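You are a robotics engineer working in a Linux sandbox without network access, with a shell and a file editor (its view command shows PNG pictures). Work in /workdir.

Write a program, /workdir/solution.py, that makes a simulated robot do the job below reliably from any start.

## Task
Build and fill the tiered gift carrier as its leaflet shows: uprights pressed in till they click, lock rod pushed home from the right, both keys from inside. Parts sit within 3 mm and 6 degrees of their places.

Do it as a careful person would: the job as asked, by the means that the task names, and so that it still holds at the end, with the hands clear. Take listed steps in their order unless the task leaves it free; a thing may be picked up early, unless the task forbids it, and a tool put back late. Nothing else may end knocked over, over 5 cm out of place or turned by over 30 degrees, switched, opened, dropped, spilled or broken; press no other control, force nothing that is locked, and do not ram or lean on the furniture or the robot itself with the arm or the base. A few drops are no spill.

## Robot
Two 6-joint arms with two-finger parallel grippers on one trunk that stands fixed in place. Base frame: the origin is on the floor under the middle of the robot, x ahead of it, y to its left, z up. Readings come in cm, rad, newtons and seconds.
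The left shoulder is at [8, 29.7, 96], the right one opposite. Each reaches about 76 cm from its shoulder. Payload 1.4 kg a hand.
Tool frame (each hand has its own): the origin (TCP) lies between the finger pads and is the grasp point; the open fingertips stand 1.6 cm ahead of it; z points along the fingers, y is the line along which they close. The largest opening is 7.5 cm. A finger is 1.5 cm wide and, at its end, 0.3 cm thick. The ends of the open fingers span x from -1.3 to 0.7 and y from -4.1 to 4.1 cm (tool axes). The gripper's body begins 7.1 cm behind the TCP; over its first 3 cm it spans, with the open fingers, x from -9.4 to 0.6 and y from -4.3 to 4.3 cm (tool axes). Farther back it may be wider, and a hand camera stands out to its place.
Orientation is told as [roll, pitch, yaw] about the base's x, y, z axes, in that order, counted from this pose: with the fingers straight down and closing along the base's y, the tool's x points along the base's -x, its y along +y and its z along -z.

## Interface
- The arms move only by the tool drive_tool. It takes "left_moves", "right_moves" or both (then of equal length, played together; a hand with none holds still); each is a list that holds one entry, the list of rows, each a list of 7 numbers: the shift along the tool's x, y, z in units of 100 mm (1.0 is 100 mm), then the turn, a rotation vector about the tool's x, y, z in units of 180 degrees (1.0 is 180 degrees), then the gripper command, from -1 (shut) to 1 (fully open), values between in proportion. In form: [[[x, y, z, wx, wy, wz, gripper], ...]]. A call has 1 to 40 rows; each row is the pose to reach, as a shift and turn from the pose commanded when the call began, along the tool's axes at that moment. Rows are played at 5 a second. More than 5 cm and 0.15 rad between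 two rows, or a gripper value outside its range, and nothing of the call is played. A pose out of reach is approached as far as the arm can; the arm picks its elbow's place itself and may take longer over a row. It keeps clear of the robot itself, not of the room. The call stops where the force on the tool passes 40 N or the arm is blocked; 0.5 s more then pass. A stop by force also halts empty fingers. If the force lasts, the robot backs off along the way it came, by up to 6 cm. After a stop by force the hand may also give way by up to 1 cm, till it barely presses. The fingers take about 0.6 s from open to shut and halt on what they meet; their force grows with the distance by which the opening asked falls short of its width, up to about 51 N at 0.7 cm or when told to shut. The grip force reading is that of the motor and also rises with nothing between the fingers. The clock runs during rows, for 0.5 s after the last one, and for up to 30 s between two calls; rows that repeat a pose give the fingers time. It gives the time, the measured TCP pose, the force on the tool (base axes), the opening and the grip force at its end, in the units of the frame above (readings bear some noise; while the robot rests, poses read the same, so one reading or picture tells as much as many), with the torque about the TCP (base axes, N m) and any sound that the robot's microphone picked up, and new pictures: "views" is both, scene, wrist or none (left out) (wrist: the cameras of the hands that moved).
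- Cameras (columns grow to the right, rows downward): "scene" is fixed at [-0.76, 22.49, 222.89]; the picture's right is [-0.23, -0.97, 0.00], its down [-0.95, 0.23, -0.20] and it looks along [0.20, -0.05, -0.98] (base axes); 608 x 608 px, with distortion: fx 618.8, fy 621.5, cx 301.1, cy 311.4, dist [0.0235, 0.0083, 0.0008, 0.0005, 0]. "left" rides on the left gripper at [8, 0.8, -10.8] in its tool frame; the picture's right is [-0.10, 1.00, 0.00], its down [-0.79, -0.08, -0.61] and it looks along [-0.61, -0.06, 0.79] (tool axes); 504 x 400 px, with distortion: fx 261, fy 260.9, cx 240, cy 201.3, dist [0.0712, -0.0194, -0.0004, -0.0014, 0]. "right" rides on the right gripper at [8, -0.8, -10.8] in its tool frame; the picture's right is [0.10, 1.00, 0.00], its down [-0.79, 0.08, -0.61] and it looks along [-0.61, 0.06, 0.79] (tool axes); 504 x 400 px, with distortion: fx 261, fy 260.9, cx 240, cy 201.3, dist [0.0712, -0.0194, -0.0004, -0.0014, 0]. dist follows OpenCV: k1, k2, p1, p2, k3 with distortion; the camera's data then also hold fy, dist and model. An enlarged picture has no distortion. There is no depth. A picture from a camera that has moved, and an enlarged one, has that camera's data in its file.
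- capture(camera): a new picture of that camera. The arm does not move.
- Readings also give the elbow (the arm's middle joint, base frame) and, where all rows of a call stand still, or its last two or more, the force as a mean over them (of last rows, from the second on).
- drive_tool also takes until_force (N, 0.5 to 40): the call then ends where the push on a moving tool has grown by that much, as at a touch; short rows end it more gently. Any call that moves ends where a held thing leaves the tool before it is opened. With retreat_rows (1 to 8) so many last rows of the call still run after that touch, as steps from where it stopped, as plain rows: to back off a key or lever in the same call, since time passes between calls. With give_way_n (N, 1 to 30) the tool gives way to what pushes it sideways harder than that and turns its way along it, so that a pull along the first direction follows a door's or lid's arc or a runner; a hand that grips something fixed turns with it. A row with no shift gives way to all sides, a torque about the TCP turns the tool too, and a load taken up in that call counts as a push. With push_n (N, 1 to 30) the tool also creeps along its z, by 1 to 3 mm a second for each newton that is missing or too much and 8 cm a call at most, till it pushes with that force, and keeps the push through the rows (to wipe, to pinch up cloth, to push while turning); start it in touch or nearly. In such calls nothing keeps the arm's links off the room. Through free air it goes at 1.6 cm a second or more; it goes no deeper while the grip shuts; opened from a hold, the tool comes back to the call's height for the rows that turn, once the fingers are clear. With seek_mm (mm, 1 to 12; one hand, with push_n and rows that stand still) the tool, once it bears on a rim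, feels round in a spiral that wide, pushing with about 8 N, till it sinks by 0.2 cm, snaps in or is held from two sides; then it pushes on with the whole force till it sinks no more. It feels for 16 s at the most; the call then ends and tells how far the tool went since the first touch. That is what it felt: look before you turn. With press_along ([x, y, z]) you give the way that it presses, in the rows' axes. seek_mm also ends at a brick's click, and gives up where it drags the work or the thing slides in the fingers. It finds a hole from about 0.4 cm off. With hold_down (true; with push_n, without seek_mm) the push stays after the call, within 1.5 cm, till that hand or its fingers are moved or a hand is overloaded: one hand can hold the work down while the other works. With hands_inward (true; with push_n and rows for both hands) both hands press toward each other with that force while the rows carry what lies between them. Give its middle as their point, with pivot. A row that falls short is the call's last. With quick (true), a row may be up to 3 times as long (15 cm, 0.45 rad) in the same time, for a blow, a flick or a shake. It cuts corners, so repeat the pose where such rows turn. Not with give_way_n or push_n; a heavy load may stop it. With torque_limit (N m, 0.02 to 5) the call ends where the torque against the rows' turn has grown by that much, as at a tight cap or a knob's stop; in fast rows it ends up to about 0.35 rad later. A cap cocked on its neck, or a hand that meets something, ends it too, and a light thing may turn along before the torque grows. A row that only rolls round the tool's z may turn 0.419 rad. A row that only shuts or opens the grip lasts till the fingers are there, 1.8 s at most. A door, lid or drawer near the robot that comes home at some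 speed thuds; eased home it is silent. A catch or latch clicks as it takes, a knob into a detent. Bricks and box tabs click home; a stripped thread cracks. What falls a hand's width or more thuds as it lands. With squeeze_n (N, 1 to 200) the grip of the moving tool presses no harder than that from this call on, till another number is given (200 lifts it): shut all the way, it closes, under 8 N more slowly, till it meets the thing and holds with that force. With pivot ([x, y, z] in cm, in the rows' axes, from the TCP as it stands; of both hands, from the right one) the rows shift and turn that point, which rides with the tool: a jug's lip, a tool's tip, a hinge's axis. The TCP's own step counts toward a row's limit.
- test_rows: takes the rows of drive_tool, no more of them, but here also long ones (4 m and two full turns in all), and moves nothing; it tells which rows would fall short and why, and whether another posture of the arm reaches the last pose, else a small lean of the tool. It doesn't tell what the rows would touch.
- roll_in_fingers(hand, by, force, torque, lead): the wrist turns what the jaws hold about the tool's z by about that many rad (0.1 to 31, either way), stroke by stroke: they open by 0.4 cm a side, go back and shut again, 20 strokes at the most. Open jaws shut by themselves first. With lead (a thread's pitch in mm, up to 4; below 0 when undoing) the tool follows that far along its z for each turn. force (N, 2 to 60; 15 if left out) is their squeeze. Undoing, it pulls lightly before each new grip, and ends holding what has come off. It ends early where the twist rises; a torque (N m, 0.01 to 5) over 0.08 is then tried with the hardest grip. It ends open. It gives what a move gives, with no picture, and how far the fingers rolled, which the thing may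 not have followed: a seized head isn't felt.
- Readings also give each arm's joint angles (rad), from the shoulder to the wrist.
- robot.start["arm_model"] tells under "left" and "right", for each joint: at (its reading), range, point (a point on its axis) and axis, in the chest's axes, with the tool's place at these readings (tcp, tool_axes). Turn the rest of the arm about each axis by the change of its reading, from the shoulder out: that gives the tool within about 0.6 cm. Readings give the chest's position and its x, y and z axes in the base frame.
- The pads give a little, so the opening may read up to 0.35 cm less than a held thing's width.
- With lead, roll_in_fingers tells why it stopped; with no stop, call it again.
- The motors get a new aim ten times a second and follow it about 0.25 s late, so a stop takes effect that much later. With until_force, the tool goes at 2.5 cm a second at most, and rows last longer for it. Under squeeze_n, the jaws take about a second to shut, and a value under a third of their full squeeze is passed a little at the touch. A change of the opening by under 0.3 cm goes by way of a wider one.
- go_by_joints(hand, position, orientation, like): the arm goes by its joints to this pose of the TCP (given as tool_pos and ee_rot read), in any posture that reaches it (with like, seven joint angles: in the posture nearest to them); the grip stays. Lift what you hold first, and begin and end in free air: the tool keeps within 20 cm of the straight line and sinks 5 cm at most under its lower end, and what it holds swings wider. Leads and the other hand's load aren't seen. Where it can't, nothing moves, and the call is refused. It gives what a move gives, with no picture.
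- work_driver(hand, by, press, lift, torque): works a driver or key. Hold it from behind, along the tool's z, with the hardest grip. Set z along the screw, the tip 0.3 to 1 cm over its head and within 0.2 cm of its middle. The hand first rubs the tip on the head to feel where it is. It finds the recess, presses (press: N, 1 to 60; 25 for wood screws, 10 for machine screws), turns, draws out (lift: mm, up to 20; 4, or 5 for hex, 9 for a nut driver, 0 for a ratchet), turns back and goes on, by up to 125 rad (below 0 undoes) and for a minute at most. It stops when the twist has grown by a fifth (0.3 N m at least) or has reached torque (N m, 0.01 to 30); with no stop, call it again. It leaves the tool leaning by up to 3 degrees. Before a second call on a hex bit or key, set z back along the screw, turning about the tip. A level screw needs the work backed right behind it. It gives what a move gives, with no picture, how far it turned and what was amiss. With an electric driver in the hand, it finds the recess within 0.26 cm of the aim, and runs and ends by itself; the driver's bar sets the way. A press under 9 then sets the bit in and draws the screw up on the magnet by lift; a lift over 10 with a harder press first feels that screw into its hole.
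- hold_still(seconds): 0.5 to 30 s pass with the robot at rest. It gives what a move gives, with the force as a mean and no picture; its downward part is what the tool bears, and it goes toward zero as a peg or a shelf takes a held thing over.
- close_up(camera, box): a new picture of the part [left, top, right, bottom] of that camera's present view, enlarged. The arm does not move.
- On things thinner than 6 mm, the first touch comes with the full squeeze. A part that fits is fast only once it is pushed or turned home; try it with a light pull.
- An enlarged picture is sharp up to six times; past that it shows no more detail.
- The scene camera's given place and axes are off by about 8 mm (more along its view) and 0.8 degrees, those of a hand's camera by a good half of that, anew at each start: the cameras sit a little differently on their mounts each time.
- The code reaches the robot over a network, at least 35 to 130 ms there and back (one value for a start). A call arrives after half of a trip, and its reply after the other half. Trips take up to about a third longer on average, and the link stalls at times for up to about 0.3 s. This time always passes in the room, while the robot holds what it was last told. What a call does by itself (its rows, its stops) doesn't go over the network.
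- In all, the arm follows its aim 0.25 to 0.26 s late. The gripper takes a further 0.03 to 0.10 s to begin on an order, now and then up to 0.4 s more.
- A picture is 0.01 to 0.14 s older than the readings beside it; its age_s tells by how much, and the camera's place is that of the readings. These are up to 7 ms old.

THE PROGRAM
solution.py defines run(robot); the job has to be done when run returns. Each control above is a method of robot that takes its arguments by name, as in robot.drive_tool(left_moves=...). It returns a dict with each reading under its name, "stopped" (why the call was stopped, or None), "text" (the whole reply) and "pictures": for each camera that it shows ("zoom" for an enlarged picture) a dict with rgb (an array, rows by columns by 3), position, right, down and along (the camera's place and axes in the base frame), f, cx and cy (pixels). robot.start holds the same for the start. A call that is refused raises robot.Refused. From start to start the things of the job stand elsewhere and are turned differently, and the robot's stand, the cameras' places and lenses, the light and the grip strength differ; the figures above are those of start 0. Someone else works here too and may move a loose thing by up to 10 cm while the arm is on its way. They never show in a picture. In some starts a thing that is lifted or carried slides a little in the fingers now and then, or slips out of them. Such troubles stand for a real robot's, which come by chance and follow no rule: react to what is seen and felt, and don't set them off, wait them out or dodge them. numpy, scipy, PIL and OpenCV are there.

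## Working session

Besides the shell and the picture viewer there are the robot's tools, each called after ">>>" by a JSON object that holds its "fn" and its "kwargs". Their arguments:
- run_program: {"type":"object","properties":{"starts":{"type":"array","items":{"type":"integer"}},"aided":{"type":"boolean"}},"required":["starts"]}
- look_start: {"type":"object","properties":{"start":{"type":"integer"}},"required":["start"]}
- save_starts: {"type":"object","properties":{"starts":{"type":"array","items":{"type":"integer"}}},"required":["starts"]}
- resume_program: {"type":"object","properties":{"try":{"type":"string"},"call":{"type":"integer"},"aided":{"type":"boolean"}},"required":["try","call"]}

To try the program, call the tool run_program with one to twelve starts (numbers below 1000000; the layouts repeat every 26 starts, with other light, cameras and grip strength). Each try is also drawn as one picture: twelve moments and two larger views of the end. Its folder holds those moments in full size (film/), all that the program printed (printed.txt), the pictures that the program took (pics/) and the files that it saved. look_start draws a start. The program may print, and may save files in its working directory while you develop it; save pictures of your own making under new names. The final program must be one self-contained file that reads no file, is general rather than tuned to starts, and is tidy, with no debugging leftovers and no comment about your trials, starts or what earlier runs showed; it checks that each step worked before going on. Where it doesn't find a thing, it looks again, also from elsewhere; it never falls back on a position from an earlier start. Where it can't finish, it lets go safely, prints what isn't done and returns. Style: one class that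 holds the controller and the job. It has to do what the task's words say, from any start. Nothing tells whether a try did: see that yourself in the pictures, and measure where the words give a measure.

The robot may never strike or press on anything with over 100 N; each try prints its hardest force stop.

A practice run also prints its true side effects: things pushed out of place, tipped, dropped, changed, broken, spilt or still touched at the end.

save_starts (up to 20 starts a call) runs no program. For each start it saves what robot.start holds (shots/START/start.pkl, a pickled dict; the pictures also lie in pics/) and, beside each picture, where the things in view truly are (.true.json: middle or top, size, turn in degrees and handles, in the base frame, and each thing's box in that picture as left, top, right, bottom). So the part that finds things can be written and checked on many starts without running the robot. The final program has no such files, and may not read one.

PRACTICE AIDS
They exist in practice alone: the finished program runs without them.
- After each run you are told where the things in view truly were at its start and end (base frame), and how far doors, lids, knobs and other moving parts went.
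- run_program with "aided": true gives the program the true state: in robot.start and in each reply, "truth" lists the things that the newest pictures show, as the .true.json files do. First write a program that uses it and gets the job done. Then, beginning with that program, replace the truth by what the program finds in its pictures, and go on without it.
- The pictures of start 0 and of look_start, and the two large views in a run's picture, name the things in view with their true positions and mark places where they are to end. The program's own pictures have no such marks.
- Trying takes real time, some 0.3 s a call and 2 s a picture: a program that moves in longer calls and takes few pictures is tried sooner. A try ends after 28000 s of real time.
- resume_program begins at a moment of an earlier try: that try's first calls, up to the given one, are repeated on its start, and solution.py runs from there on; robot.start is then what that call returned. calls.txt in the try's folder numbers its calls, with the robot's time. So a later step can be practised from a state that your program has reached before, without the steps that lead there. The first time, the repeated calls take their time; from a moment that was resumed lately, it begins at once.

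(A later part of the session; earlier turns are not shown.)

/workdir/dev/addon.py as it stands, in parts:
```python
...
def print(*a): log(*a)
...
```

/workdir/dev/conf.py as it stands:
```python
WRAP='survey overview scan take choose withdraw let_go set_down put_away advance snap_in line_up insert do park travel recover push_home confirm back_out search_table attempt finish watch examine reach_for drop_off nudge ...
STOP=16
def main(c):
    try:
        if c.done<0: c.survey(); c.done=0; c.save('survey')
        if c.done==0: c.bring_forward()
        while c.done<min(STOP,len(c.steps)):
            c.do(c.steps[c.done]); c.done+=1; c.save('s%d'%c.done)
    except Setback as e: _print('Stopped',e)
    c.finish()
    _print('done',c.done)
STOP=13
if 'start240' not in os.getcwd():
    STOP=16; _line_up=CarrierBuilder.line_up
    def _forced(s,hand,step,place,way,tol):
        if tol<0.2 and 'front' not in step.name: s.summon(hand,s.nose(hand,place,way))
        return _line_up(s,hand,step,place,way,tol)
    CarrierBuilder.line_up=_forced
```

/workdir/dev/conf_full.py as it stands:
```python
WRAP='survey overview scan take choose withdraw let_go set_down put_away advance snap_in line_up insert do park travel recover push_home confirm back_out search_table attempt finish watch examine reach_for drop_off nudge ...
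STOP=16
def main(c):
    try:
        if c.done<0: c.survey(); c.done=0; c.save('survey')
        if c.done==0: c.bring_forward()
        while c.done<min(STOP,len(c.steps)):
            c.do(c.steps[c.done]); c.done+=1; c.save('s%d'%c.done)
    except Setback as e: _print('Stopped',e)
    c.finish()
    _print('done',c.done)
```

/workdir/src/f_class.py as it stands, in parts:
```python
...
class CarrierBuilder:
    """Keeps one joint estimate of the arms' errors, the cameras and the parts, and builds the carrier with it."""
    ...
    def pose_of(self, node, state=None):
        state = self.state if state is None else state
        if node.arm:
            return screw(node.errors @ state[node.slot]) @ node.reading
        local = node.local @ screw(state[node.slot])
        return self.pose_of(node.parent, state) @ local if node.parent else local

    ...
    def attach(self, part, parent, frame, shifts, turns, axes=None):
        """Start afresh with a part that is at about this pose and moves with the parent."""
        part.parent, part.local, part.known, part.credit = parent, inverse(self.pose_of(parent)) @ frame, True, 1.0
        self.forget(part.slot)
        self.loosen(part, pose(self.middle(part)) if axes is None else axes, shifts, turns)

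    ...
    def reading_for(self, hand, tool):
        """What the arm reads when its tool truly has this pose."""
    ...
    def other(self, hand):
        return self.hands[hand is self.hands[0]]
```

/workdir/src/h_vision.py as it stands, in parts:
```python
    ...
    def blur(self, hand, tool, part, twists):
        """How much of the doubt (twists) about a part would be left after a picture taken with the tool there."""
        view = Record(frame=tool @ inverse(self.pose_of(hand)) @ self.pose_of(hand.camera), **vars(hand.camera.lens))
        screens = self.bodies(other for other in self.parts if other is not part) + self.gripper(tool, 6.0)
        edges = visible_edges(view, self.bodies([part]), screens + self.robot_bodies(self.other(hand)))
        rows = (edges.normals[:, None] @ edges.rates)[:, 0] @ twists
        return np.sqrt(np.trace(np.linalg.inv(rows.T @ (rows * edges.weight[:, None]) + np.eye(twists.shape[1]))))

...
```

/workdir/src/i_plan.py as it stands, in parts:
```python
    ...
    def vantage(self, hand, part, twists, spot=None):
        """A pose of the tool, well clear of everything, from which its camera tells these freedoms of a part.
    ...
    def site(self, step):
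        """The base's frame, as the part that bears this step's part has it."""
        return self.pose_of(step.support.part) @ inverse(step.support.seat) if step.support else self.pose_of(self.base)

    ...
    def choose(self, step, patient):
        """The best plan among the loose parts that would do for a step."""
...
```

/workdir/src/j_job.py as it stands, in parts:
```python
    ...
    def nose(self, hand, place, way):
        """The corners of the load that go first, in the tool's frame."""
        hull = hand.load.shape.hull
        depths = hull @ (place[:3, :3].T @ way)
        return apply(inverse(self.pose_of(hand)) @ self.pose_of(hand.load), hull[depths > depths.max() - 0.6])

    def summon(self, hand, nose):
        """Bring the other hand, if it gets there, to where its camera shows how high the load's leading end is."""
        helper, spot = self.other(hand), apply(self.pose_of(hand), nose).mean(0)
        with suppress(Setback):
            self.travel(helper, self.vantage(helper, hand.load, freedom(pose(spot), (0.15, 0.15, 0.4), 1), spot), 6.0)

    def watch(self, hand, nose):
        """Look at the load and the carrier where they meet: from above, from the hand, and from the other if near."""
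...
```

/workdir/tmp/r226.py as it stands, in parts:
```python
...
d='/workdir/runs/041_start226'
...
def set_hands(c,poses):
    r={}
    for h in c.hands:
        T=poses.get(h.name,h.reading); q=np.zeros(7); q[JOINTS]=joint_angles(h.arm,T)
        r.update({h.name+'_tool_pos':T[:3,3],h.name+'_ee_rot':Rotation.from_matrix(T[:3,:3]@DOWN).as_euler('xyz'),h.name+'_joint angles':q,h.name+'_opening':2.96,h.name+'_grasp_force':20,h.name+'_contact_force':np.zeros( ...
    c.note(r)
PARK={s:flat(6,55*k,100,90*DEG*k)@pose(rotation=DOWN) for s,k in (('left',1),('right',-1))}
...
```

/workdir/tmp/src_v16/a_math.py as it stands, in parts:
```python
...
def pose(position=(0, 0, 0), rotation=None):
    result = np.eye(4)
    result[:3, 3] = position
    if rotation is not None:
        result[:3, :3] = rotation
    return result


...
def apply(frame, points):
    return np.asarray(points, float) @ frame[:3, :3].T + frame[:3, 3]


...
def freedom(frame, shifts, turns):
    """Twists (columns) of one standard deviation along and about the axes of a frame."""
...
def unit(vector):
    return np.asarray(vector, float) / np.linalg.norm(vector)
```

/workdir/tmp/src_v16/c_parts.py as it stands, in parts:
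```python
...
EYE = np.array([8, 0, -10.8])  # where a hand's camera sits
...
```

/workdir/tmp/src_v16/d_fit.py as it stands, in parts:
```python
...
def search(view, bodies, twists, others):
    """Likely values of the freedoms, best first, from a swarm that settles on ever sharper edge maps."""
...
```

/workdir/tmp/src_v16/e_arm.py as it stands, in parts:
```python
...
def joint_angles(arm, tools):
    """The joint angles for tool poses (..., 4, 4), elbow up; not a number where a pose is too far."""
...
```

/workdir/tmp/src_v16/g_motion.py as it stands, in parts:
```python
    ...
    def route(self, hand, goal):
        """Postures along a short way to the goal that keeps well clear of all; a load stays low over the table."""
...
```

```bash
cd /workdir && python3 - <<'E'
import re
for s in (240,226,235):
    L=open('runs/047_start%d/log.txt'%s).read().split('\n'); print('==',s, [l[:70] for l in L if re.match(r'[a-z].*: ',l)])
    step=None; out=[]
    for i,l in enumerate(L):
        m=re.search(r'>do (.*)',l)
        if m: step=m.group(1)
        if '>summon' in l:
            ok='ok' if '>travel' in L[i+1] and not any('SETBACK' in x for x in L[i+1:i+5]) else 'NO'
            out.append('%s:%s:%s'%(step.replace(' ','_')[:14],l.split()[0],ok))
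        if '<advance False' in l: out.append('BLOCKED@'+l.split()[0])
    print(' '.join(out))
E
awk '/>insert rod/{p=1} />push_home/{p=0} p' runs/047_start240/log.txt | grep -E "ERR|summon|<advance|PIN|RETHOUGHT" | cut -c1-5,18-130 | sed 's/  */ /g' | head -50
```

```text
== 240 ['right tea finger: stopped in row 4 (right hand): the held thing left t', 'middle tea finger: it has slipped from the jaws']
BLOCKED@489 right_tea_fing:490:NO
== 226 []
left_upright:46:NO right_upright:112:NO round-welled_t:150:NO back_left_tin:201:NO back_right_tin:248:NO slotted_tray:361:NO slotted_tray:371:NO left_tea_finge:417:NO right_tea_fing:506:NO middle_tea_fin:558:NO lid:602:NO lock_rod:685:NO lock_rod:718:NO handle_bar:775:ok left_key:832:NO right_key:919:NO
== 235 ['left tea finger: it does not sit in its place', 'left tea finger: it does not sit in its place']
left_upright:58:NO right_upright:91:NO round-welled_t:129:NO back_left_tin:185:NO back_right_tin:226:NO slotted_tray:348:NO left_tea_finge:396:NO left_tea_finge:436:NO left_tea_finge:475:NO right_tea_fing:517:NO middle_tea_fin:561:NO lid:601:NO lock_rod:685:NO lock_rod:696:NO lock_rod:708:NO lock_rod:724:NO handle_bar:784:ok left_key:829:NO right_key:893:NO
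 665 ERR rod [-0.28 -0.28 0.27] sd [0.10 0.04 0.11] world [-0.16 -0.16 0.11]
 669 ERR rod [-0.18 -0.23 0.31] sd [0.10 0.04 0.11] world [-0.10 -0.26 0.16]
 674 <advance True
 676 ERR rod [-0.14 -0.31 0.17] sd [0.10 0.04 0.11] world [-0.18 -0.30 0.02]
 682 RETHOUGHT arm
 682 ERR rod [-0.11 -0.17 0.21] sd [0.23 0.20 0.30] world [-0.03 -0.31 0.06]
 687 <advance True
 689 ERR rod [-0.28 -0.16 0.19] sd [0.10 0.06 0.25] world [-0.05 -0.18 0.04]
 692 <advance True
 694 PIN -0.00
 694 PIN 0.12
 694 ERR rod [-0.18 -0.13 0.08] sd [0.10 0.02 0.07] world [-0.00 -0.32 -0.07]
 697 PIN 0.02
 697 PIN -0.01
 697 ERR rod [-0.21 -0.17 0.09] sd [0.10 0.02 0.05] world [-0.04 -0.29 -0.06]
 703 <advance True
 705 PIN -0.09
 705 PIN -0.03
 705 ERR rod [0.12 -0.19 -0.03] sd [0.06 0.02 0.03] world [-0.01 -0.65 -0.18]
 707 RETHOUGHT arm
 708 PIN -0.07
 708 PIN -0.03
 708 PIN -0.12
 708 PIN -0.02
 708 ERR rod [0.12 -0.17 -0.03] sd [0.05 0.02 0.02] world [0.00 -0.65 -0.17]
 711 <advance True
 713 PIN -0.06
 713 PIN -0.02
 713 PIN -0.09
 713 PIN -0.09
 713 ERR rod [0.15 -0.17 0.03] sd [0.06 0.02 0.03] world [0.01 -0.68 -0.11]
 717 <advance True
 719 PIN -0.05
 719 PIN -0.03
 719 PIN 0.02
 719 PIN -0.03
 719 ERR rod [0.08 -0.15 -0.02] sd [0.06 0.02 0.03] world [0.01 -0.58 -0.17]
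```

```bash
cd /workdir && grep -A4 ">summon" runs/047_start226/log.txt | cut -c1-5,18-150 | sed 's/  */ /g' | sed -n '1,12p;60,90p'
```

```text
 46 >summon left 
 47 mv l 1 cmd [0.26 -0.15 -1.39] got [0.41 -0.14 -1.39] lead [0.02 -0.10 0.14] F [ 0.3 -0.1 0.7] op 3.50/0.00 
 48 mv l 1 cmd [-0.16 -0.01 0.01] got [-0.25 0.14 -0.07] lead [0.11 -0.25 0.22] F [-1.8 -1.5 -0.9] op 3.50/0.00 
 49 mv l 1 cmd [0.09 -0.15 0.08] got [0.02 -0.15 0.13] lead [0.17 -0.25 0.17] F [ 0.7 0.9 -1.5] op 3.50/0.00 
 49 >watch left 
--
 112 >summon right 
 113 mv r 1 cmd [-0.23 0.10 -1.31] got [-0.13 0.08 -1.12] lead [-0.23 0.26 0.12] F [-2.3 -1.3 0.8] op 3.50/0.00 
 113 >watch right 
 114 see scene f3385 0.1s base:0.86/373(0.0) upright:0.38/105(0.0) slotted:0.90/39(0.0)
 114 see scene f3385 0.3s base:0.88/353(0.0) upright:0.82/126(1.6) slotted:0.90/39(0.1)
--
--
 602 >summon left 
 603 mv l 1 cmd [0.02 0.01 -1.31] got [0.12 0.02 -1.02] lead [0.29 -0.18 0.48] F [ 1. -1.5 -0.9] op 2.78/0.00 
 603 >watch left 
 604 see scene f1764 0.2s base:0.97/227(0.0) upright:0.87/83(0.0) round:0.79/58(0.1) slotted:0.79/250(0.0) finger:0.99/32(0.1) f
 605 see left f266 0.2s upright:0.47/53(1.0) upright:0.85/42(1.3) slotted:0.75/135(1.2) finger:0.95/49(1.1) finger:0.62/39(1.3) 
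--
 685 >summon right 
 686 mv r 1 cmd [-0.20 1.33 -0.10] got [-0.10 1.36 0.00] lead [-0.00 0.05 0.27] F [ 1.4 0.2 -0.9] op 1.36/0.00 
 687 mv r 1 cmd [-0.12 -0.03 -0.10] got [-0.15 -0.13 -0.06] lead [0.03 0.16 0.23] F [ 1.4 0.2 -0.9] op 1.36/0.00 
 687 >watch right 
 688 see scene f3404 0.6s base:0.97/151(0.0) upright:0.78/127(0.0) round:0.91/49(0.1) slotted:0.87/65(0.1) lid:0.84/228(0.0) rod
--
 718 >summon right 
 719 mv r 1 cmd [-0.01 -0.43 0.02] got [0.15 -0.13 0.03] lead [-0.08 -0.22 0.06] F [0.3 0.8 0.2] op 1.36/0.00 
 720 mv r 1 cmd [-0.16 -0.30 -0.00] got [-0.04 -0.16 0.02] lead [-0.21 -0.37 0.04] F [ 1.9 1.4 -1.4] op 1.36/0.00 
 720 >watch right 
 721 see scene f3374 0.6s base:0.94/77(0.1) upright:0.78/156(0.1) round:0.97/58(0.1) slotted:0.94/61(0.1) lid:0.93/276(0.0) rod:
--
 775 >summon left 
 775 >travel right [38.61 0.05 103.26] 
 778 mv r 50 cmd [30.74 56.63 3.48] got [30.85 56.35 3.42] lead [-0.06 0.42 0.16] F [-0.8 -0.3 -0.3] op 5.98/6.00 
 779 mv l 1 cmd [0.06 0.03 -1.39] got [0.06 -0.07 -0.99] lead [0.13 -0.21 0.09] F [ 0. 0.1 -0.5] op 3.54/0.00 
 780 mv l 1 cmd [0.01 0.11 -0.40] got [0.02 0.12 -0.41] lead [0.11 -0.22 0.10] F [-0.3 0. -0.5] op 3.54/0.00 
--
 832 >summon right 
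 833 mv r 1 cmd [0.09 0.22 -1.12] got [-0.05 0.20 -0.92] lead [-0.11 0.18 0.35] F [2.5 1.2 0.6] op 1.33/0.00 
 834 mv r 1 cmd [0.15 0.00 -0.21] got [0.00 -0.06 -0.01] lead [0.04 0.24 0.15] F [-0.1 -0.4 -1.1] op 1.33/0.00 
 835 mv r 1 cmd [0.15 0.06 -0.20] got [0.18 0.13 0.00] lead [0.01 0.17 -0.05] F [ 0. -0.1 -0.5] op 1.33/0.00 
 836 mv r 1 cmd [-0.03 -0.07 -0.20] got [0.01 -0.10 -0.18] lead [-0.03 0.20 -0.07] F [-0.7 -0.8 -0.5] op 1.33/0.00 
--
```

```bash
cd /workdir && cat > tmp/hv.py <<'E'
exec(open('/workdir/tmp/r226.py').read().split("def start")[0])
import time
for run in ('047_start240','047_start226','040_start210','040_start218','039_start28'):
  for k in (3,9,10,12,14):
    try: c=ck('/workdir/runs/%s/ck_*_s%d.pkl'%(run,k))
    except IndexError: continue
    set_hands(c,PARK); st=c.steps[k]
    for _ in range(3):
        plan=c.choose(st,False)
        if plan.path: break
        c.attach(plan.part,c.table,plan.goal,0.1,1)
    if not plan.path: continue
    h,p=plan.hand,plan.part; F=c.site(st)@plan.path[1]; set_hands(c,{h.name:c.reading_for(h,F@plan.grip.tool)})
    c.attach(p,h,F,0.1,1); h.load=p; way=np.round(unit(plan.path[-1][:3,3]-plan.path[-2][:3,3])); nose=c.nose(h,plan.path[1],way)
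    spot=apply(c.pose_of(h),nose).mean(0); o=c.other(h); out=[]
    for tw in (freedom(pose(spot),(0.15,0.15,0.4),1),freedom(pose(spot),(0.15,0.15,0.4),0)):
        t=time.time()
        try:
            T=c.vantage(o,p,tw,spot); eye=apply(T,EYE)-spot
            try: c.route(o,joint_angles(o.arm,T)); r='route'
            except Setback: r='NOROUTE'
            out.append('eye %s blur %.2f %s %.0fs'%(eye.round(0),c.blur(o,T,p,tw),r,time.time()-t))
        except Setback as e: out.append('none')
    print(run,st.name,h.name,out,flush=True)
E
OMP_NUM_THREADS=1 python3 tmp/hv.py
```

```text
047_start240 back left tin right ['none', 'none']
047_start240 right tea finger right ['none', 'none']
047_start240 middle tea finger right ['none', 'none']
047_start240 lock rod right ['none', 'eye [-16.  13.  12.] blur 1.04 route 2s']
047_start226 back left tin left ['none', 'none']
047_start226 right tea finger left ['none', 'none']
047_start226 middle tea finger right ['none', 'none']
047_start226 lock rod right ['eye [-17.   0.  17.] blur 1.55 route 1s', 'eye [-17.   0.  17.] blur 0.75 route 1s']
047_start226 left key right ['none', 'none']
040_start210 back left tin left ['none', 'none']
040_start210 right tea finger left ['none', 'none']
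040_start210 middle tea finger left ['none', 'none']
040_start210 lock rod right ['eye [-12.   0.  21.] blur 1.54 route 1s', 'eye [-11.  -4.  21.] blur 0.71 route 1s']
040_start210 left key left ['none', 'none']
040_start218 back left tin left ['none', 'none']
040_start218 right tea finger right ['none', 'none']
040_start218 middle tea finger right ['none', 'none']
040_start218 lock rod right ['none', 'eye [-19.   7.  12.] blur 1.02 route 1s']
040_start218 left key right ['none', 'none']
039_start28 back left tin left ['none', 'none']
039_start28 right tea finger left ['none', 'none']
039_start28 middle tea finger left ['none', 'none']
039_start28 lock rod right ['eye [-12.  -0.  21.] blur 1.53 route 1s', 'eye [-17.  -0.  17.] blur 0.73 route 2s']
039_start28 left key left ['none', 'none']
```

```bash
cd /workdir && sed -i 's/freedom(pose(spot), (0.15, 0.15, 0.4), 1), spot)/freedom(pose(spot), (0.15, 0.15, 0.4), 0), spot)/' src/j_job.py && cp dev/conf_full.py dev/conf.py && cat >> dev/conf.py <<'E'
STOP=14; _line_up=CarrierBuilder.line_up
def _forced(s,hand,step,place,way,tol):
    if tol<0.2 and step.kind in ('rod','bar','lid','upright','round'):
        s.watch(hand,s.nose(hand,place,way)); s.summon(hand,s.nose(hand,place,way))
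    return _line_up(s,hand,step,place,way,tol)
CarrierBuilder.line_up=_forced
E
./mk.sh
```

```text
2328 solution.py
```

>>> {"fn": "run_program", "kwargs": {"starts": [240,218,233,238], "aided": true}}

```text
start 240: the program ran to its end; ended at 2102 s after 1343 calls; force stops 0; side effects: none; picture: runs/048_start240/film.png
truly, at the start (base frame, cm): carrier base middle [48.2, -5.3, 75.2], turned -86.0 degrees; round-welled tray middle [48.6, 16.0, 76.2], turned -92.0 degrees; slotted tray middle [49.9, -28.7, 76.2], turned -99.0 degrees; little tea tin middle [59.5, 36.1, 75.3], turned -53.0 degrees; little tea tin middle [68.2, 41.2, 75.3], turned -5.0 degrees; little tea tin middle [42.8, 31.0, 75.3], turned 171.0 degrees; little tea tin middle [36.9, 21.4, 75.3], turned -34.0 degrees; wrapped tea finger middle [51.0, -44.7, 75.1], turned -4.0 degrees; wrapped tea finger middle [43.1, -56.0, 75.1], turned -57.0 degrees; wrapped tea finger middle [60.1, -49.1, 75.1], turned 49.0 degrees; carrier lid middle [63.7, 19.8, 75.7], turned -86.0 degrees; lock rod middle [62.1, -32.0, 74.5], turned -92.0 degrees; carrier handle bar middle [64.0, -1.4, 74.6], turned -83.0 degrees; brass handle key middle [35.8, -35.4, 74.8], turned 138.0 degrees; brass handle key middle [44.6, -44.2, 74.8], turned -66.0 degrees; carrier upright middle [35.8, 5.8, 74.6], turned -94.0 degrees
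truly, at the end (base frame, cm): carrier base middle [49.2, -5.1, 75.2], turned -86.0 degrees; round-welled tray middle [49.3, -5.2, 78.1], turned -86.0 degrees; slotted tray middle [49.3, -5.2, 82.0], turned -86.0 degrees; little tea tin middle [47.0, -8.9, 78.1], turned -60.0 degrees; little tea tin middle [52.1, -8.5, 78.1], turned -161.0 degrees; little tea tin middle [51.6, -1.5, 78.1], turned -88.0 degrees; carrier lid middle [49.2, -5.2, 85.3], turned -86.0 degrees; lock rod middle [49.3, -5.8, 85.8], turned -86.0 degrees; carrier handle bar middle [49.2, -5.2, 91.2], turned -87.0 degrees; brass handle key middle [35.8, -35.4, 74.8], turned 138.0 degrees; brass handle key middle [44.6, -44.2, 74.8], turned -66.0 degrees; carrier upright middle [49.8, -13.8, 84.0], turned 94.0 degrees; carrier upright middle [48.7, 3.5, 84.0], turned 94.0 degrees
done 14

start 218: the program ran to its end; ended at 1244 s after 783 calls; force stops 0; side effects: none; picture: runs/048_start218/film.png
truly, at the start (base frame, cm): carrier base middle [40.5, -2.6, 75.2], turned -85.0 degrees; round-welled tray middle [38.0, 23.1, 76.2], turned -86.0 degrees; slotted tray middle [42.9, -23.9, 76.2], turned -89.0 degrees; little tea tin middle [41.4, 44.5, 75.3], turned 85.0 degrees; little tea tin middle [38.9, 37.9, 75.3], turned 171.0 degrees; little tea tin middle [27.4, 45.5, 75.3], turned 21.0 degrees; little tea tin middle [51.9, 38.7, 75.3], turned -134.0 degrees; wrapped tea finger middle [34.0, -46.1, 75.1], turned -172.0 degrees; wrapped tea finger middle [33.1, -31.2, 75.1], turned -10.0 degrees; wrapped tea finger middle [50.6, -46.5, 75.1], turned 16.0 degrees; carrier lid middle [53.3, 20.4, 75.7], turned -90.0 degrees; lock rod middle [57.1, -31.1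, 74.5], turned -96.0 degrees; carrier handle bar middle [56.6, -4.0, 74.6], turned -91.0 degrees; brass handle key middle [23.4, -33.9, 74.8], turned -142.0 degrees; brass handle key middle [25.0, -38.8, 74.8], turned -8.0 degrees; carrier upright middle [27.2, 7.6, 74.6], turned -90.0 degrees
truly, at the end (base frame, cm): carrier base middle [40.4, -2.6, 75.2], turned -85.0 degrees; round-welled tray middle [40.3, -2.5, 78.1], turned -85.0 degrees; slotted tray middle [40.3, -2.6, 82.0], turned -85.0 degrees; little tea tin middle [42.6, 1.4, 78.1], turned 84.0 degrees; little tea tin middle [43.3, -5.9, 78.1], turned 105.0 degrees; little tea tin middle [38.0, -6.4, 78.1], turned -140.0 degrees; carrier lid middle [40.3, -2.6, 85.3], turned -85.0 degrees; lock rod middle [40.5, -3.2, 85.8], turned -85.0 degrees; carrier handle bar middle [40.3, -2.5, 91.2], turned -85.0 degrees; brass handle key middle [23.4, -33.9, 74.8], turned -142.0 degrees; brass handle key middle [25.0, -38.8, 74.8], turned -8.0 degrees; carrier upright middle [41.2, -11.2, 84.0], turned 95.0 degrees; carrier upright middle [39.6, 6.0, 84.0], turned 95.0 degrees
done 14

start 233: the program ran to its end; ended at 1108 s after 732 calls; force stops 0; side effects: none; picture: runs/048_start233/film.png
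truly, at the start (base frame, cm): carrier base middle [44.9, 14.1, 75.2], turned -81.0 degrees; round-welled tray middle [42.6, 36.2, 76.2], turned -85.0 degrees; slotted tray middle [42.4, -13.8, 76.2], turned -88.0 degrees; little tea tin middle [43.4, 49.5, 75.3], turned -69.0 degrees; little tea tin middle [62.1, 58.4, 75.3], turned 151.0 degrees; little tea tin middle [40.3, 58.0, 75.3], turned 58.0 degrees; little tea tin middle [51.7, 50.2, 75.3], turned 50.0 degrees; wrapped tea finger middle [45.5, -32.0, 75.1], turned 78.0 degrees; wrapped tea finger middle [39.8, -25.4, 75.1], turned 92.0 degrees; wrapped tea finger middle [56.3, -32.0, 75.1], turned -67.0 degrees; carrier lid middle [58.7, 36.0, 75.7], turned -86.0 degrees; lock rod middle [57.4, -13.0, 74.5], turned -89.0 degrees; carrier handle bar middle [59.2, 11.6, 74.6], turned -88.0 degrees; brass handle key middle [30.8, -12.9, 74.8], turned 49.0 degrees; brass handle key middle [31.2, -19.6, 74.8], turned 83.0 degrees; carrier upright middle [31.6, 26.1, 74.6], turned -89.0 degrees
truly, at the end (base frame, cm): carrier base middle [45.2, 14.0, 75.2], turned -81.0 degrees; round-welled tray middle [45.1, 14.0, 78.1], turned 99.0 degrees; slotted tray middle [45.1, 13.9, 82.0], turned -81.0 degrees; little tea tin middle [47.1, 18.1, 78.1], turned -132.0 degrees; little tea tin middle [42.1, 17.1, 78.1], turned 130.0 degrees; little tea tin middle [48.3, 10.9, 78.1], turned 12.0 degrees; little tea tin middle [43.2, 10.1, 78.1], turned -179.0 degrees; carrier lid middle [45.1, 14.0, 85.3], turned -81.0 degrees; lock rod middle [45.3, 13.4, 85.8], turned -80.0 degrees; carrier handle bar middle [45.2, 14.0, 91.2], turned -80.0 degrees; brass handle key middle [30.8, -12.9, 74.8], turned 49.0 degrees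; brass handle key middle [31.2, -19.6, 74.8], turned 83.0 degrees; carrier upright middle [43.8, 22.6, 84.0], turned -79.0 degrees; carrier upright middle [46.6, 5.5, 84.0], turned 99.0 degrees
done 14

start 238: the program ran to its end; ended at 1789 s after 926 calls; force stops 0; side effects: none; picture: runs/048_start238/film.png
truly, at the start (base frame, cm): carrier base middle [39.0, -1.0, 75.2], turned -96.0 degrees; round-welled tray middle [38.1, 22.0, 76.2], turned -85.0 degrees; slotted tray middle [37.9, -27.7, 76.2], turned -83.0 degrees; little tea tin middle [26.5, 36.2, 75.3], turned -44.0 degrees; little tea tin middle [28.7, 47.6, 75.3], turned 47.0 degrees; little tea tin middle [50.3, 33.1, 75.3], turned -32.0 degrees; little tea tin middle [43.0, 36.5, 75.3], turned 28.0 degrees; wrapped tea finger middle [48.9, -39.1, 75.1], turned 3.0 degrees; wrapped tea finger middle [35.4, -52.1, 75.1], turned -126.0 degrees; wrapped tea finger middle [53.5, -49.8, 75.1], turned 154.0 degrees; carrier lid middle [53.0, 20.5, 75.7], turned -90.0 degrees; lock rod middle [56.0, -27.8, 74.5], turned -84.0 degrees; carrier handle bar middle [53.2, -2.4, 74.6], turned -85.0 degrees; brass handle key middle [24.8, -24.2, 74.8], turned 4.0 degrees; brass handle key middle [35.6, -41.1, 74.8], turned -133.0 degrees; carrier upright middle [26.3, 11.2, 74.6], turned -102.0 degrees
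truly, at the end (base frame, cm): carrier base middle [39.0, -1.0, 75.2], turned -96.0 degrees; round-welled tray middle [39.0, -1.0, 78.1], turned -96.0 degrees; slotted tray middle [39.0, -1.0, 82.0], turned 85.0 degrees; little tea tin middle [36.8, 2.7, 78.1], turned -35.0 degrees; little tea tin middle [36.0, -4.3, 78.1], turned 121.0 degrees; carrier lid middle [39.0, -1.1, 85.3], turned -95.0 degrees; lock rod middle [38.8, -1.6, 85.8], turned -95.0 degrees; carrier handle bar middle [39.0, -0.9, 91.2], turned -96.0 degrees; brass handle key middle [24.8, -24.2, 74.8], turned 4.0 degrees; brass handle key middle [35.6, -41.1, 74.8], turned -133.0 degrees; carrier upright middle [38.1, -9.6, 84.0], turned 85.0 degrees; carrier upright middle [39.8, 7.7, 84.0], turned 85.0 degrees
done 14
```

```bash
cd /workdir && ls && grep -E "^[a-z].*: " runs/048_start240/log.txt | head -40; ls runs/048_start240
```

```text
dev
l2
lg
mk.sh
pics
runs
shots
sm
solution.py
src
start0
tmp
round-welled tray: stopped in row 11 (left hand): the held thing left the tool; the commanded pose is now the measured one
round-welled tray: it does not go in
round-welled tray: it does not sit in its place
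front left tin: stopped in row 8 (left hand): the held thing left the tool; the commanded pose is now the measured one
lock rod: it does not go in
calls.txt
ck_0045_survey.pkl
ck_0085_s1.pkl
ck_0119_s2.pkl
ck_0459_s3.pkl
ck_0499_s4.pkl
ck_0537_s5.pkl
ck_0609_s6.pkl
ck_0642_s7.pkl
ck_0700_s8.pkl
ck_0766_s9.pkl
ck_0804_s10.pkl
ck_0842_s11.pkl
ck_0904_s12.pkl
ck_1280_s13.pkl
ck_1340_s14.pkl
film
film.png
log.txt
pics
printed.txt
raw.pkl
solution.py
v0001.jpg
v0002.jpg
v0008.jpg
v0009.jpg
v0010.jpg
v0013.jpg
v0015.jpg
v0021.jpg
v0023.jpg
v0025.jpg
v0032.jpg
v0034.jpg
v0037.jpg
v0039.jpg
v0041.jpg
v0044.jpg
v0048.jpg
v0049.jpg
v0050.jpg
v0052.jpg
v0060.jpg
v0064.jpg
v0065.jpg
v0066.jpg
v0067.jpg
v0068.jpg
v0071.jpg
v0072.jpg
v0083.jpg
v0084.jpg
v0089.jpg
v0090.jpg
v0091.jpg
v0093.jpg
v0098.jpg
v0101.jpg
v0102.jpg
v0103.jpg
v0104.jpg
v0105.jpg
v0107.jpg
v0108.jpg
v0117.jpg
v0118.jpg
v0126.jpg
v0127.jpg
v0128.jpg
v0130.jpg
v0136.jpg
v0142.jpg
v0143.jpg
v0144.jpg
v0145.jpg
v0146.jpg
v0151.jpg
v0152.jpg
v0154.jpg
v0160.jpg
v0163.jpg
v0165.jpg
v0166.jpg
v0167.jpg
v0168.jpg
v0171.jpg
v0172.jpg
v0179.jpg
v0180.jpg
v0189.jpg
v0190.jpg
v0191.jpg
v0192.jpg
v0194.jpg
v0195.jpg
v0217.jpg
v0218.jpg
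v0221.jpg
v0222.jpg
v0240.jpg
v0241.jpg
v0244.jpg
v0245.jpg
v0265.jpg
v0266.jpg
v0269.jpg
v0270.jpg
v0307.jpg
v0308.jpg
v0309.jpg
v0310.jpg
v0311.jpg
v0314.jpg
v0321.jpg
v0325.jpg
v0326.jpg
v0327.jpg
v0328.jpg
v0329.jpg
v0335.jpg
v0336.jpg
v0338.jpg
v0346.jpg
v0349.jpg
v0351.jpg
v0352.jpg
v0353.jpg
v0354.jpg
v0357.jpg
v0358.jpg
v0363.jpg
v0364.jpg
v0375.jpg
v0376.jpg
v0377.jpg
v0378.jpg
v0382.jpg
v0383.jpg
v0392.jpg
v0393.jpg
v0398.jpg
v0399.jpg
v0404.jpg
v0405.jpg
v0406.jpg
v0407.jpg
v0408.jpg
v0413.jpg
v0414.jpg
v0416.jpg
v0424.jpg
v0425.jpg
v0431.jpg
v0432.jpg
v0437.jpg
v0438.jpg
v0451.jpg
v0452.jpg
v0457.jpg
v0458.jpg
v0463.jpg
v0464.jpg
v0465.jpg
v0467.jpg
v0472.jpg
v0475.jpg
v0477.jpg
v0478.jpg
v0480.jpg
v0481.jpg
v0490.jpg
v0491.jpg
v0497.jpg
v0498.jpg
v0506.jpg
v0507.jpg
v0508.jpg
v0510.jpg
v0515.jpg
v0518.jpg
v0520.jpg
v0521.jpg
v0525.jpg
v0526.jpg
v0531.jpg
v0532.jpg
v0535.jpg
v0536.jpg
v0541.jpg
v0542.jpg
v0543.jpg
v0545.jpg
v0554.jpg
v0561.jpg
v0562.jpg
v0563.jpg
v0564.jpg
v0565.jpg
v0570.jpg
v0573.jpg
v0574.jpg
v0576.jpg
v0584.jpg
v0587.jpg
v0588.jpg
v0589.jpg
v0592.jpg
v0593.jpg
v0601.jpg
v0602.jpg
v0607.jpg
v0608.jpg
v0613.jpg
v0614.jpg
v0615.jpg
v0617.jpg
v0622.jpg
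v0625.jpg
v0626.jpg
v0627.jpg
v0629.jpg
v0630.jpg
v0634.jpg
v0635.jpg
v0640.jpg
v0641.jpg
v0649.jpg
v0650.jpg
v0651.jpg
v0653.jpg
v0662.jpg
v0665.jpg
v0667.jpg
v0668.jpg
v0670.jpg
v0671.jpg
v0676.jpg
v0677.jpg
v0684.jpg
v0685.jpg
v0692.jpg
v0693.jpg
v0698.jpg
v0699.jpg
v0704.jpg
v0705.jpg
v0706.jpg
v0708.jpg
v0713.jpg
v0716.jpg
v0717.jpg
v0718.jpg
v0723.jpg
v0724.jpg
v0734.jpg
v0735.jpg
v0739.jpg
v0740.jpg
v0758.jpg
v0759.jpg
v0764.jpg
v0765.jpg
v0770.jpg
v0771.jpg
v0772.jpg
v0774.jpg
v0783.jpg
v0787.jpg
v0788.jpg
v0789.jpg
v0791.jpg
v0792.jpg
v0795.jpg
v0796.jpg
v0802.jpg
v0803.jpg
v0808.jpg
v0809.jpg
v0810.jpg
v0812.jpg
v0818.jpg
v0821.jpg
v0823.jpg
v0824.jpg
v0828.jpg
v0829.jpg
v0834.jpg
v0835.jpg
v0840.jpg
v0841.jpg
v0850.jpg
v0857.jpg
v0858.jpg
v0859.jpg
v0861.jpg
v0868.jpg
v0871.jpg
v0873.jpg
v0874.jpg
v0875.jpg
v0876.jpg
v0878.jpg
v0879.jpg
v0884.jpg
v0885.jpg
v0892.jpg
v0893.jpg
v0896.jpg
v0897.jpg
v0902.jpg
v0903.jpg
v0911.jpg
v0912.jpg
v0913.jpg
v0915.jpg
v0922.jpg
v0925.jpg
v0927.jpg
v0928.jpg
v0929.jpg
v0930.jpg
v0937.jpg
v0938.jpg
v0939.jpg
v0942.jpg
v0943.jpg
v0944.jpg
v0947.jpg
v0948.jpg
v0949.jpg
v0961.jpg
v0962.jpg
v0968.jpg
v0969.jpg
v0970.jpg
v0971.jpg
v0975.jpg
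v0976.jpg
v0977.jpg
v0985.jpg
v0986.jpg
v0994.jpg
v0995.jpg
v0996.jpg
v0997.jpg
v1004.jpg
v1005.jpg
v1006.jpg
v1013.jpg
v1014.jpg
v1023.jpg
v1024.jpg
v1029.jpg
v1030.jpg
v1031.jpg
v1034.jpg
v1035.jpg
v1036.jpg
v1054.jpg
v1055.jpg
v1060.jpg
v1061.jpg
v1062.jpg
v1066.jpg
v1067.jpg
v1068.jpg
v1091.jpg
v1092.jpg
v1097.jpg
v1098.jpg
v1099.jpg
v1101.jpg
v1102.jpg
v1103.jpg
v1121.jpg
v1122.jpg
v1134.jpg
v1135.jpg
v1136.jpg
v1137.jpg
v1138.jpg
v1141.jpg
v1153.jpg
v1156.jpg
v1157.jpg
v1158.jpg
v1159.jpg
v1160.jpg
v1164.jpg
v1165.jpg
v1167.jpg
v1176.jpg
v1178.jpg
v1179.jpg
v1180.jpg
v1182.jpg
v1183.jpg
v1184.jpg
v1185.jpg
v1190.jpg
v1191.jpg
v1192.jpg
v1195.jpg
v1196.jpg
v1197.jpg
v1204.jpg
v1205.jpg
v1211.jpg
v1212.jpg
v1213.jpg
v1214.jpg
v1218.jpg
v1219.jpg
v1220.jpg
v1227.jpg
v1228.jpg
v1234.jpg
v1235.jpg
v1236.jpg
v1237.jpg
v1243.jpg
v1244.jpg
v1245.jpg
v1252.jpg
v1253.jpg
v1256.jpg
v1257.jpg
v1263.jpg
v1264.jpg
v1273.jpg
v1274.jpg
v1278.jpg
v1279.jpg
v1288.jpg
v1289.jpg
v1290.jpg
v1292.jpg
v1297.jpg
v1300.jpg
v1302.jpg
v1303.jpg
v1304.jpg
v1305.jpg
v1306.jpg
v1307.jpg
v1314.jpg
v1315.jpg
v1316.jpg
v1318.jpg
v1319.jpg
v1320.jpg
v1321.jpg
v1322.jpg
v1323.jpg
v1332.jpg
v1333.jpg
v1338.jpg
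v1339.jpg
```

```bash
cd /workdir && diff -r tmp/src_v16 src | head -200
```

```text
diff -r tmp/src_v16/f_class.py src/f_class.py
37c37
<     add('lock rod', 'rod', flat(9.28, 0, 11.9), [X * left for left in (21.1, 19.8, 18.5, 11.9, 10.6, 2.4, 1.1)],
---
>     add('lock rod', 'rod', flat(9.28, 0, 11.9), [X * left for left in (21.1, 19.8, 17.8, 11.9, 10.1, 2.4, 1.1)],
diff -r tmp/src_v16/h_vision.py src/h_vision.py
120c120
<         edges = visible_edges(view, self.bodies([part]), screens)
---
>         edges = visible_edges(view, self.bodies([part]), screens + self.robot_bodies(self.other(hand)))
diff -r tmp/src_v16/i_plan.py src/i_plan.py
179,182c179,191
<     def vantage(self, hand, part, twists):
<         """A pose of the tool, well clear of everything, from which its camera tells these freedoms of a part."""
<         frame, middle = self.pose_of(part), self.middle(part)
<         lead = pose(-EYE - (17 + part.shape.radius) * unit((-0.45, 0, 1)))
---
>     def keeps_apart(self, hand, tool):
>         """Whether the arm, with its tool there, is well away from the other arm."""
>         points = skins(self.gripper(tool, 7.5) + self.arm_bodies(hand, joint_angles(hand.arm, tool))[1:])
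>         return gap_to(points, self.robot_bodies(self.other(hand)), 6.0).min() > 5
> 
>     def vantage(self, hand, part, twists, spot=None):
>         """A pose of the tool, well clear of everything, from which its camera tells these freedoms of a part.
> 
>         The camera looks at the whole part, or at one spot of it.
>         """
>         frame = self.pose_of(part)
>         middle, distance = (self.middle(part), 17 + part.shape.radius) if spot is None else (spot, 24)
>         lead = pose(-EYE - distance * unit((-0.45, 0, 1)))
185c194
<         tools = [tool for tool in tools if joint_room(hand.arm, tool) > 0.1]
---
>         tools = [tool for tool in tools if joint_room(hand.arm, tool) > 0.1 and self.keeps_apart(hand, tool)]
diff -r tmp/src_v16/j_job.py src/j_job.py
299a300,305
>     def summon(self, hand, nose):
>         """Bring the other hand, if it gets there, to where its camera shows how high the load's leading end is."""
>         helper, spot = self.other(hand), apply(self.pose_of(hand), nose).mean(0)
>         with suppress(Setback):
>             self.travel(helper, self.vantage(helper, hand.load, freedom(pose(spot), (0.15, 0.15, 0.4), 0), spot), 6.0)
> 
301c307
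<         """Look at the load and the carrier where they meet, from above and from the hand."""
---
>         """Look at the load and the carrier where they meet: from above, from the hand, and from the other if near."""
303c309
<         spot = apply(self.pose_of(hand), nose)
---
>         spot, helper = apply(self.pose_of(hand), nose), self.other(hand)
310a317,318
>         if apart(self.pose_of(helper.camera), pose(spot.mean(0)))[0] < 30:
>             self.look(helper.camera, focus, hand.load)
314c322,325
<             self.pin(hand, point, base[:3, axis], (point - apply(base, hole)) @ base[:3, axis])
---
>             miss = (point - apply(base, hole)) @ base[:3, axis]
>             if abs(miss) > 1.5:
>                 raise Setback('it has missed its hole')
>             self.pin(hand, point, base[:3, axis], miss)
361c372
<         """Line the load up at a gate and take it on to the next."""
---
>         """Line the load up at a gate and take it on to the next. After a miss, the other hand's camera helps."""
364,365c375,381
<             if number or not lined_up:
<                 self.line_up(hand, step, gate, way, 0.15)
---
>             try:
>                 if number:
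>                     self.summon(hand, self.nose(hand, gate, way))
>                 if number or not lined_up:
>                     self.line_up(hand, step, gate, way, 0.15)
>             finally:
>                 self.park(self.other(hand))
```

```bash
cd /workdir && L=runs/048_start240/log.txt; n=$(grep -n ">insert rod" $L | head -1 | cut -d: -f1); tail -n +$n $L | grep -E "ERR|summon|<advance|>insert|<insert|: it|>pass_gate|<pass_gate" | cut -c1-220 | head -120
```

```text
 922 1436.1 1655     >insert rod lock rod
 928 1446.8 1669         ERR rod [-0.01 -0.28 0.56] sd [0.08 0.05 0.13] world [-0.18 -0.48 0.02]
 930 1446.8 1671         ERR rod [-0.01 -0.28 0.58] sd [0.07 0.04 0.13] world [-0.18 -0.49 0.04]
 930 1446.8 1671         >summon right 
 939 1464.6 1691         ERR rod [-0.05 -0.96 0.89] sd [0.31 0.24 0.20] world [-0.86 -0.49 0.35]
 944 1467.4 1697         ERR rod [0.88 -0.32 0.40] sd [0.09 0.05 0.06] world [-0.18 -1.38 -0.13]
 949 1470.0 1704         ERR rod [0.66 -0.46 0.54] sd [0.22 0.18 0.28] world [-0.33 -1.17 0.02]
 960 1503.6 1748       <advance True
 962 1503.6 1751       ERR rod [0.65 -0.25 0.41] sd [0.12 0.06 0.24] world [-0.10 -1.13 -0.12]
 967 1509.1 1758       <advance True
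 969 1509.1 1760       ERR rod [0.70 -0.14 0.35] sd [0.27 0.25 0.36] world [0.01 -1.18 -0.17]
 971 1509.1 1764         ERR rod [0.82 -0.09 0.10] sd [0.09 0.02 0.07] world [0.08 -1.30 -0.43]
 971 1509.1 1764         >summon right 
 977 1524.9 1786         ERR rod [0.85 -0.13 0.14] sd [0.07 0.01 0.02] world [0.03 -1.33 -0.39]
 984 1542.9 1809       <advance True
 986 1542.9 1811       ERR rod [0.78 -0.11 0.16] sd [0.11 0.02 0.06] world [0.05 -1.26 -0.36]
 993 1550.4 1820       <advance True
 995 1550.4 1823       ERR rod [1.03 -0.11 -0.05] sd [0.08 0.02 0.03] world [0.09 -1.51 -0.56]
 997 1550.4 1826         ERR rod [1.03 -0.11 -0.06] sd [0.06 0.01 0.02] world [0.09 -1.51 -0.56]
 997 1550.4 1826         >summon right 
1006 1567.3 1848         ERR rod [1.03 -0.01 0.02] sd [0.05 0.01 0.02] world [0.19 -1.50 -0.49]
1012 1583.7 1866       <advance True
1014 1583.7 1869       ERR rod [0.92 -0.09 -0.07] sd [0.09 0.02 0.02] world [0.11 -1.39 -0.57]
1022 1594.2 1879       <advance True
1024 1594.2 1883       ERR rod [0.89 0.22 -0.09] sd [0.32 0.06 0.06] world [0.37 -1.37 -0.60]
1025 1596.8 1885       >summon right 
1031 1608.8 1904         ERR rod [1.10 0.21 -0.21] sd [0.07 0.01 0.02] world [0.46 -1.57 -0.72]
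1031 1608.8 1904         >summon right 
1036 1612.8 1912         ERR rod [1.13 0.18 -0.20] sd [0.07 0.01 0.02] world [0.43 -1.62 -0.71]
1053 1651.9 1957       <advance True
1055 1651.9 1961       ERR rod [1.15 0.20 -0.00] sd [0.33 0.06 0.06] world [0.41 -1.57 -0.52]
1056 1654.1 1962       >summon right 
1062 1666.1 1979         ERR rod [1.14 -0.02 -0.04] sd [0.08 0.02 0.02] world [0.19 -1.59 -0.55]
1062 1666.1 1979         >summon right 
1068 1671.1 1986         ERR rod [1.11 0.10 0.10] sd [0.32 0.08 0.08] world [0.30 -1.55 -0.41]
1090 1724.9 2043       <advance True
1092 1724.9 2047       ERR rod [1.17 -0.03 -0.02] sd [0.08 0.02 0.03] world [0.14 -1.61 -0.54]
1093 1727.3 2049       >summon right 
1099 1739.3 2065         ERR rod [1.21 0.09 0.01] sd [0.32 0.08 0.08] world [0.26 -1.65 -0.50]
1099 1739.3 2065         >summon right 
1103 1743.0 2072         ERR rod [1.21 0.09 0.01] sd [0.32 0.08 0.08] world [0.26 -1.65 -0.50]
1120 1782.6 2113       <advance True
1122 1782.6 2117       ERR rod [1.13 0.09 0.00] sd [0.32 0.06 0.06] world [0.31 -1.63 -0.51]
1133 1796.6 2130         <advance True
lock rod: it does not go in
1150 1813.3 2150         <advance True
1176 1844.6 2174     >insert rod lock rod
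1180 1847.5 2179         ERR rod [0.16 -0.37 0.86] sd [0.10 0.06 0.20] world [-0.22 -0.64 0.35]
1183 1849.2 2182         ERR rod [-0.03 -0.33 0.84] sd [0.07 0.05 0.17] world [-0.19 -0.45 0.34]
1185 1849.2 2185         ERR rod [-0.05 -0.34 0.85] sd [0.06 0.05 0.16] world [-0.19 -0.44 0.34]
1185 1849.2 2185         >summon right 
1192 1866.0 2199         ERR rod [-0.00 -0.17 0.08] sd [0.06 0.03 0.04] world [-0.04 -0.47 -0.42]
1197 1868.4 2203         ERR rod [0.05 -0.16 0.10] sd [0.06 0.02 0.03] world [-0.02 -0.52 -0.40]
1203 1885.6 2216       <advance True
1205 1885.6 2218       ERR rod [-0.03 -0.15 0.18] sd [0.07 0.04 0.12] world [-0.01 -0.44 -0.32]
1210 1891.4 2223       <advance True
1212 1891.4 2227       ERR rod [-0.10 -0.20 0.29] sd [0.08 0.04 0.14] world [-0.06 -0.38 -0.21]
1214 1891.4 2230         ERR rod [-0.06 -0.16 0.14] sd [0.07 0.02 0.06] world [-0.02 -0.42 -0.36]
1214 1891.4 2230         >summon right 
1220 1907.6 2247         ERR rod [0.02 -0.13 0.09] sd [0.07 0.01 0.02] world [0.01 -0.50 -0.41]
1226 1925.5 2263       <advance True
1228 1925.5 2266       ERR rod [0.37 -0.14 0.10] sd [0.08 0.05 0.07] world [0.02 -0.85 -0.39]
1233 1932.7 2272       <advance True
1235 1932.7 2275       ERR rod [0.14 -0.09 0.23] sd [0.04 0.02 0.06] world [0.06 -0.62 -0.26]
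1237 1932.7 2278         ERR rod [0.15 -0.08 0.18] sd [0.04 0.02 0.04] world [0.07 -0.62 -0.31]
1237 1932.7 2278         >summon right 
1245 1948.5 2295         ERR rod [0.20 -0.08 0.11] sd [0.03 0.01 0.02] world [0.07 -0.68 -0.38]
1251 1964.6 2311       <advance True
1253 1964.6 2314       ERR rod [0.13 -0.06 0.10] sd [0.04 0.02 0.04] world [0.09 -0.61 -0.38]
1255 1967.2 2316       <advance True
1257 1967.2 2319       ERR rod [0.19 -0.09 0.11] sd [0.04 0.02 0.05] world [0.07 -0.66 -0.37]
1297 2033.9 2371     >insert bar handle bar
1303 2044.8 2385         ERR bar [-0.06 0.11 -0.14] sd [0.06 0.04 0.13] world [0.26 -0.40 -0.61]
1305 2044.8 2387         ERR bar [-0.05 0.11 -0.17] sd [0.06 0.03 0.11] world [0.27 -0.41 -0.64]
1307 2044.8 2389         ERR bar [-0.03 0.12 -0.19] sd [0.05 0.03 0.10] world [0.27 -0.42 -0.66]
1307 2044.8 2389         >summon left 
1316 2059.9 2404         ERR bar [-0.19 0.26 -0.17] sd [0.07 0.05 0.08] world [0.40 -0.26 -0.64]
1320 2063.3 2408         ERR bar [-0.04 0.07 -0.09] sd [0.04 0.02 0.03] world [0.22 -0.41 -0.55]
1323 2063.3 2412         ERR bar [-0.03 0.06 -0.07] sd [0.03 0.02 0.03] world [0.21 -0.43 -0.53]
1331 2080.0 2423       <advance True
1333 2080.0 2426       ERR bar [0.02 0.13 -0.28] sd [0.07 0.04 0.13] world [0.29 -0.47 -0.74]
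```

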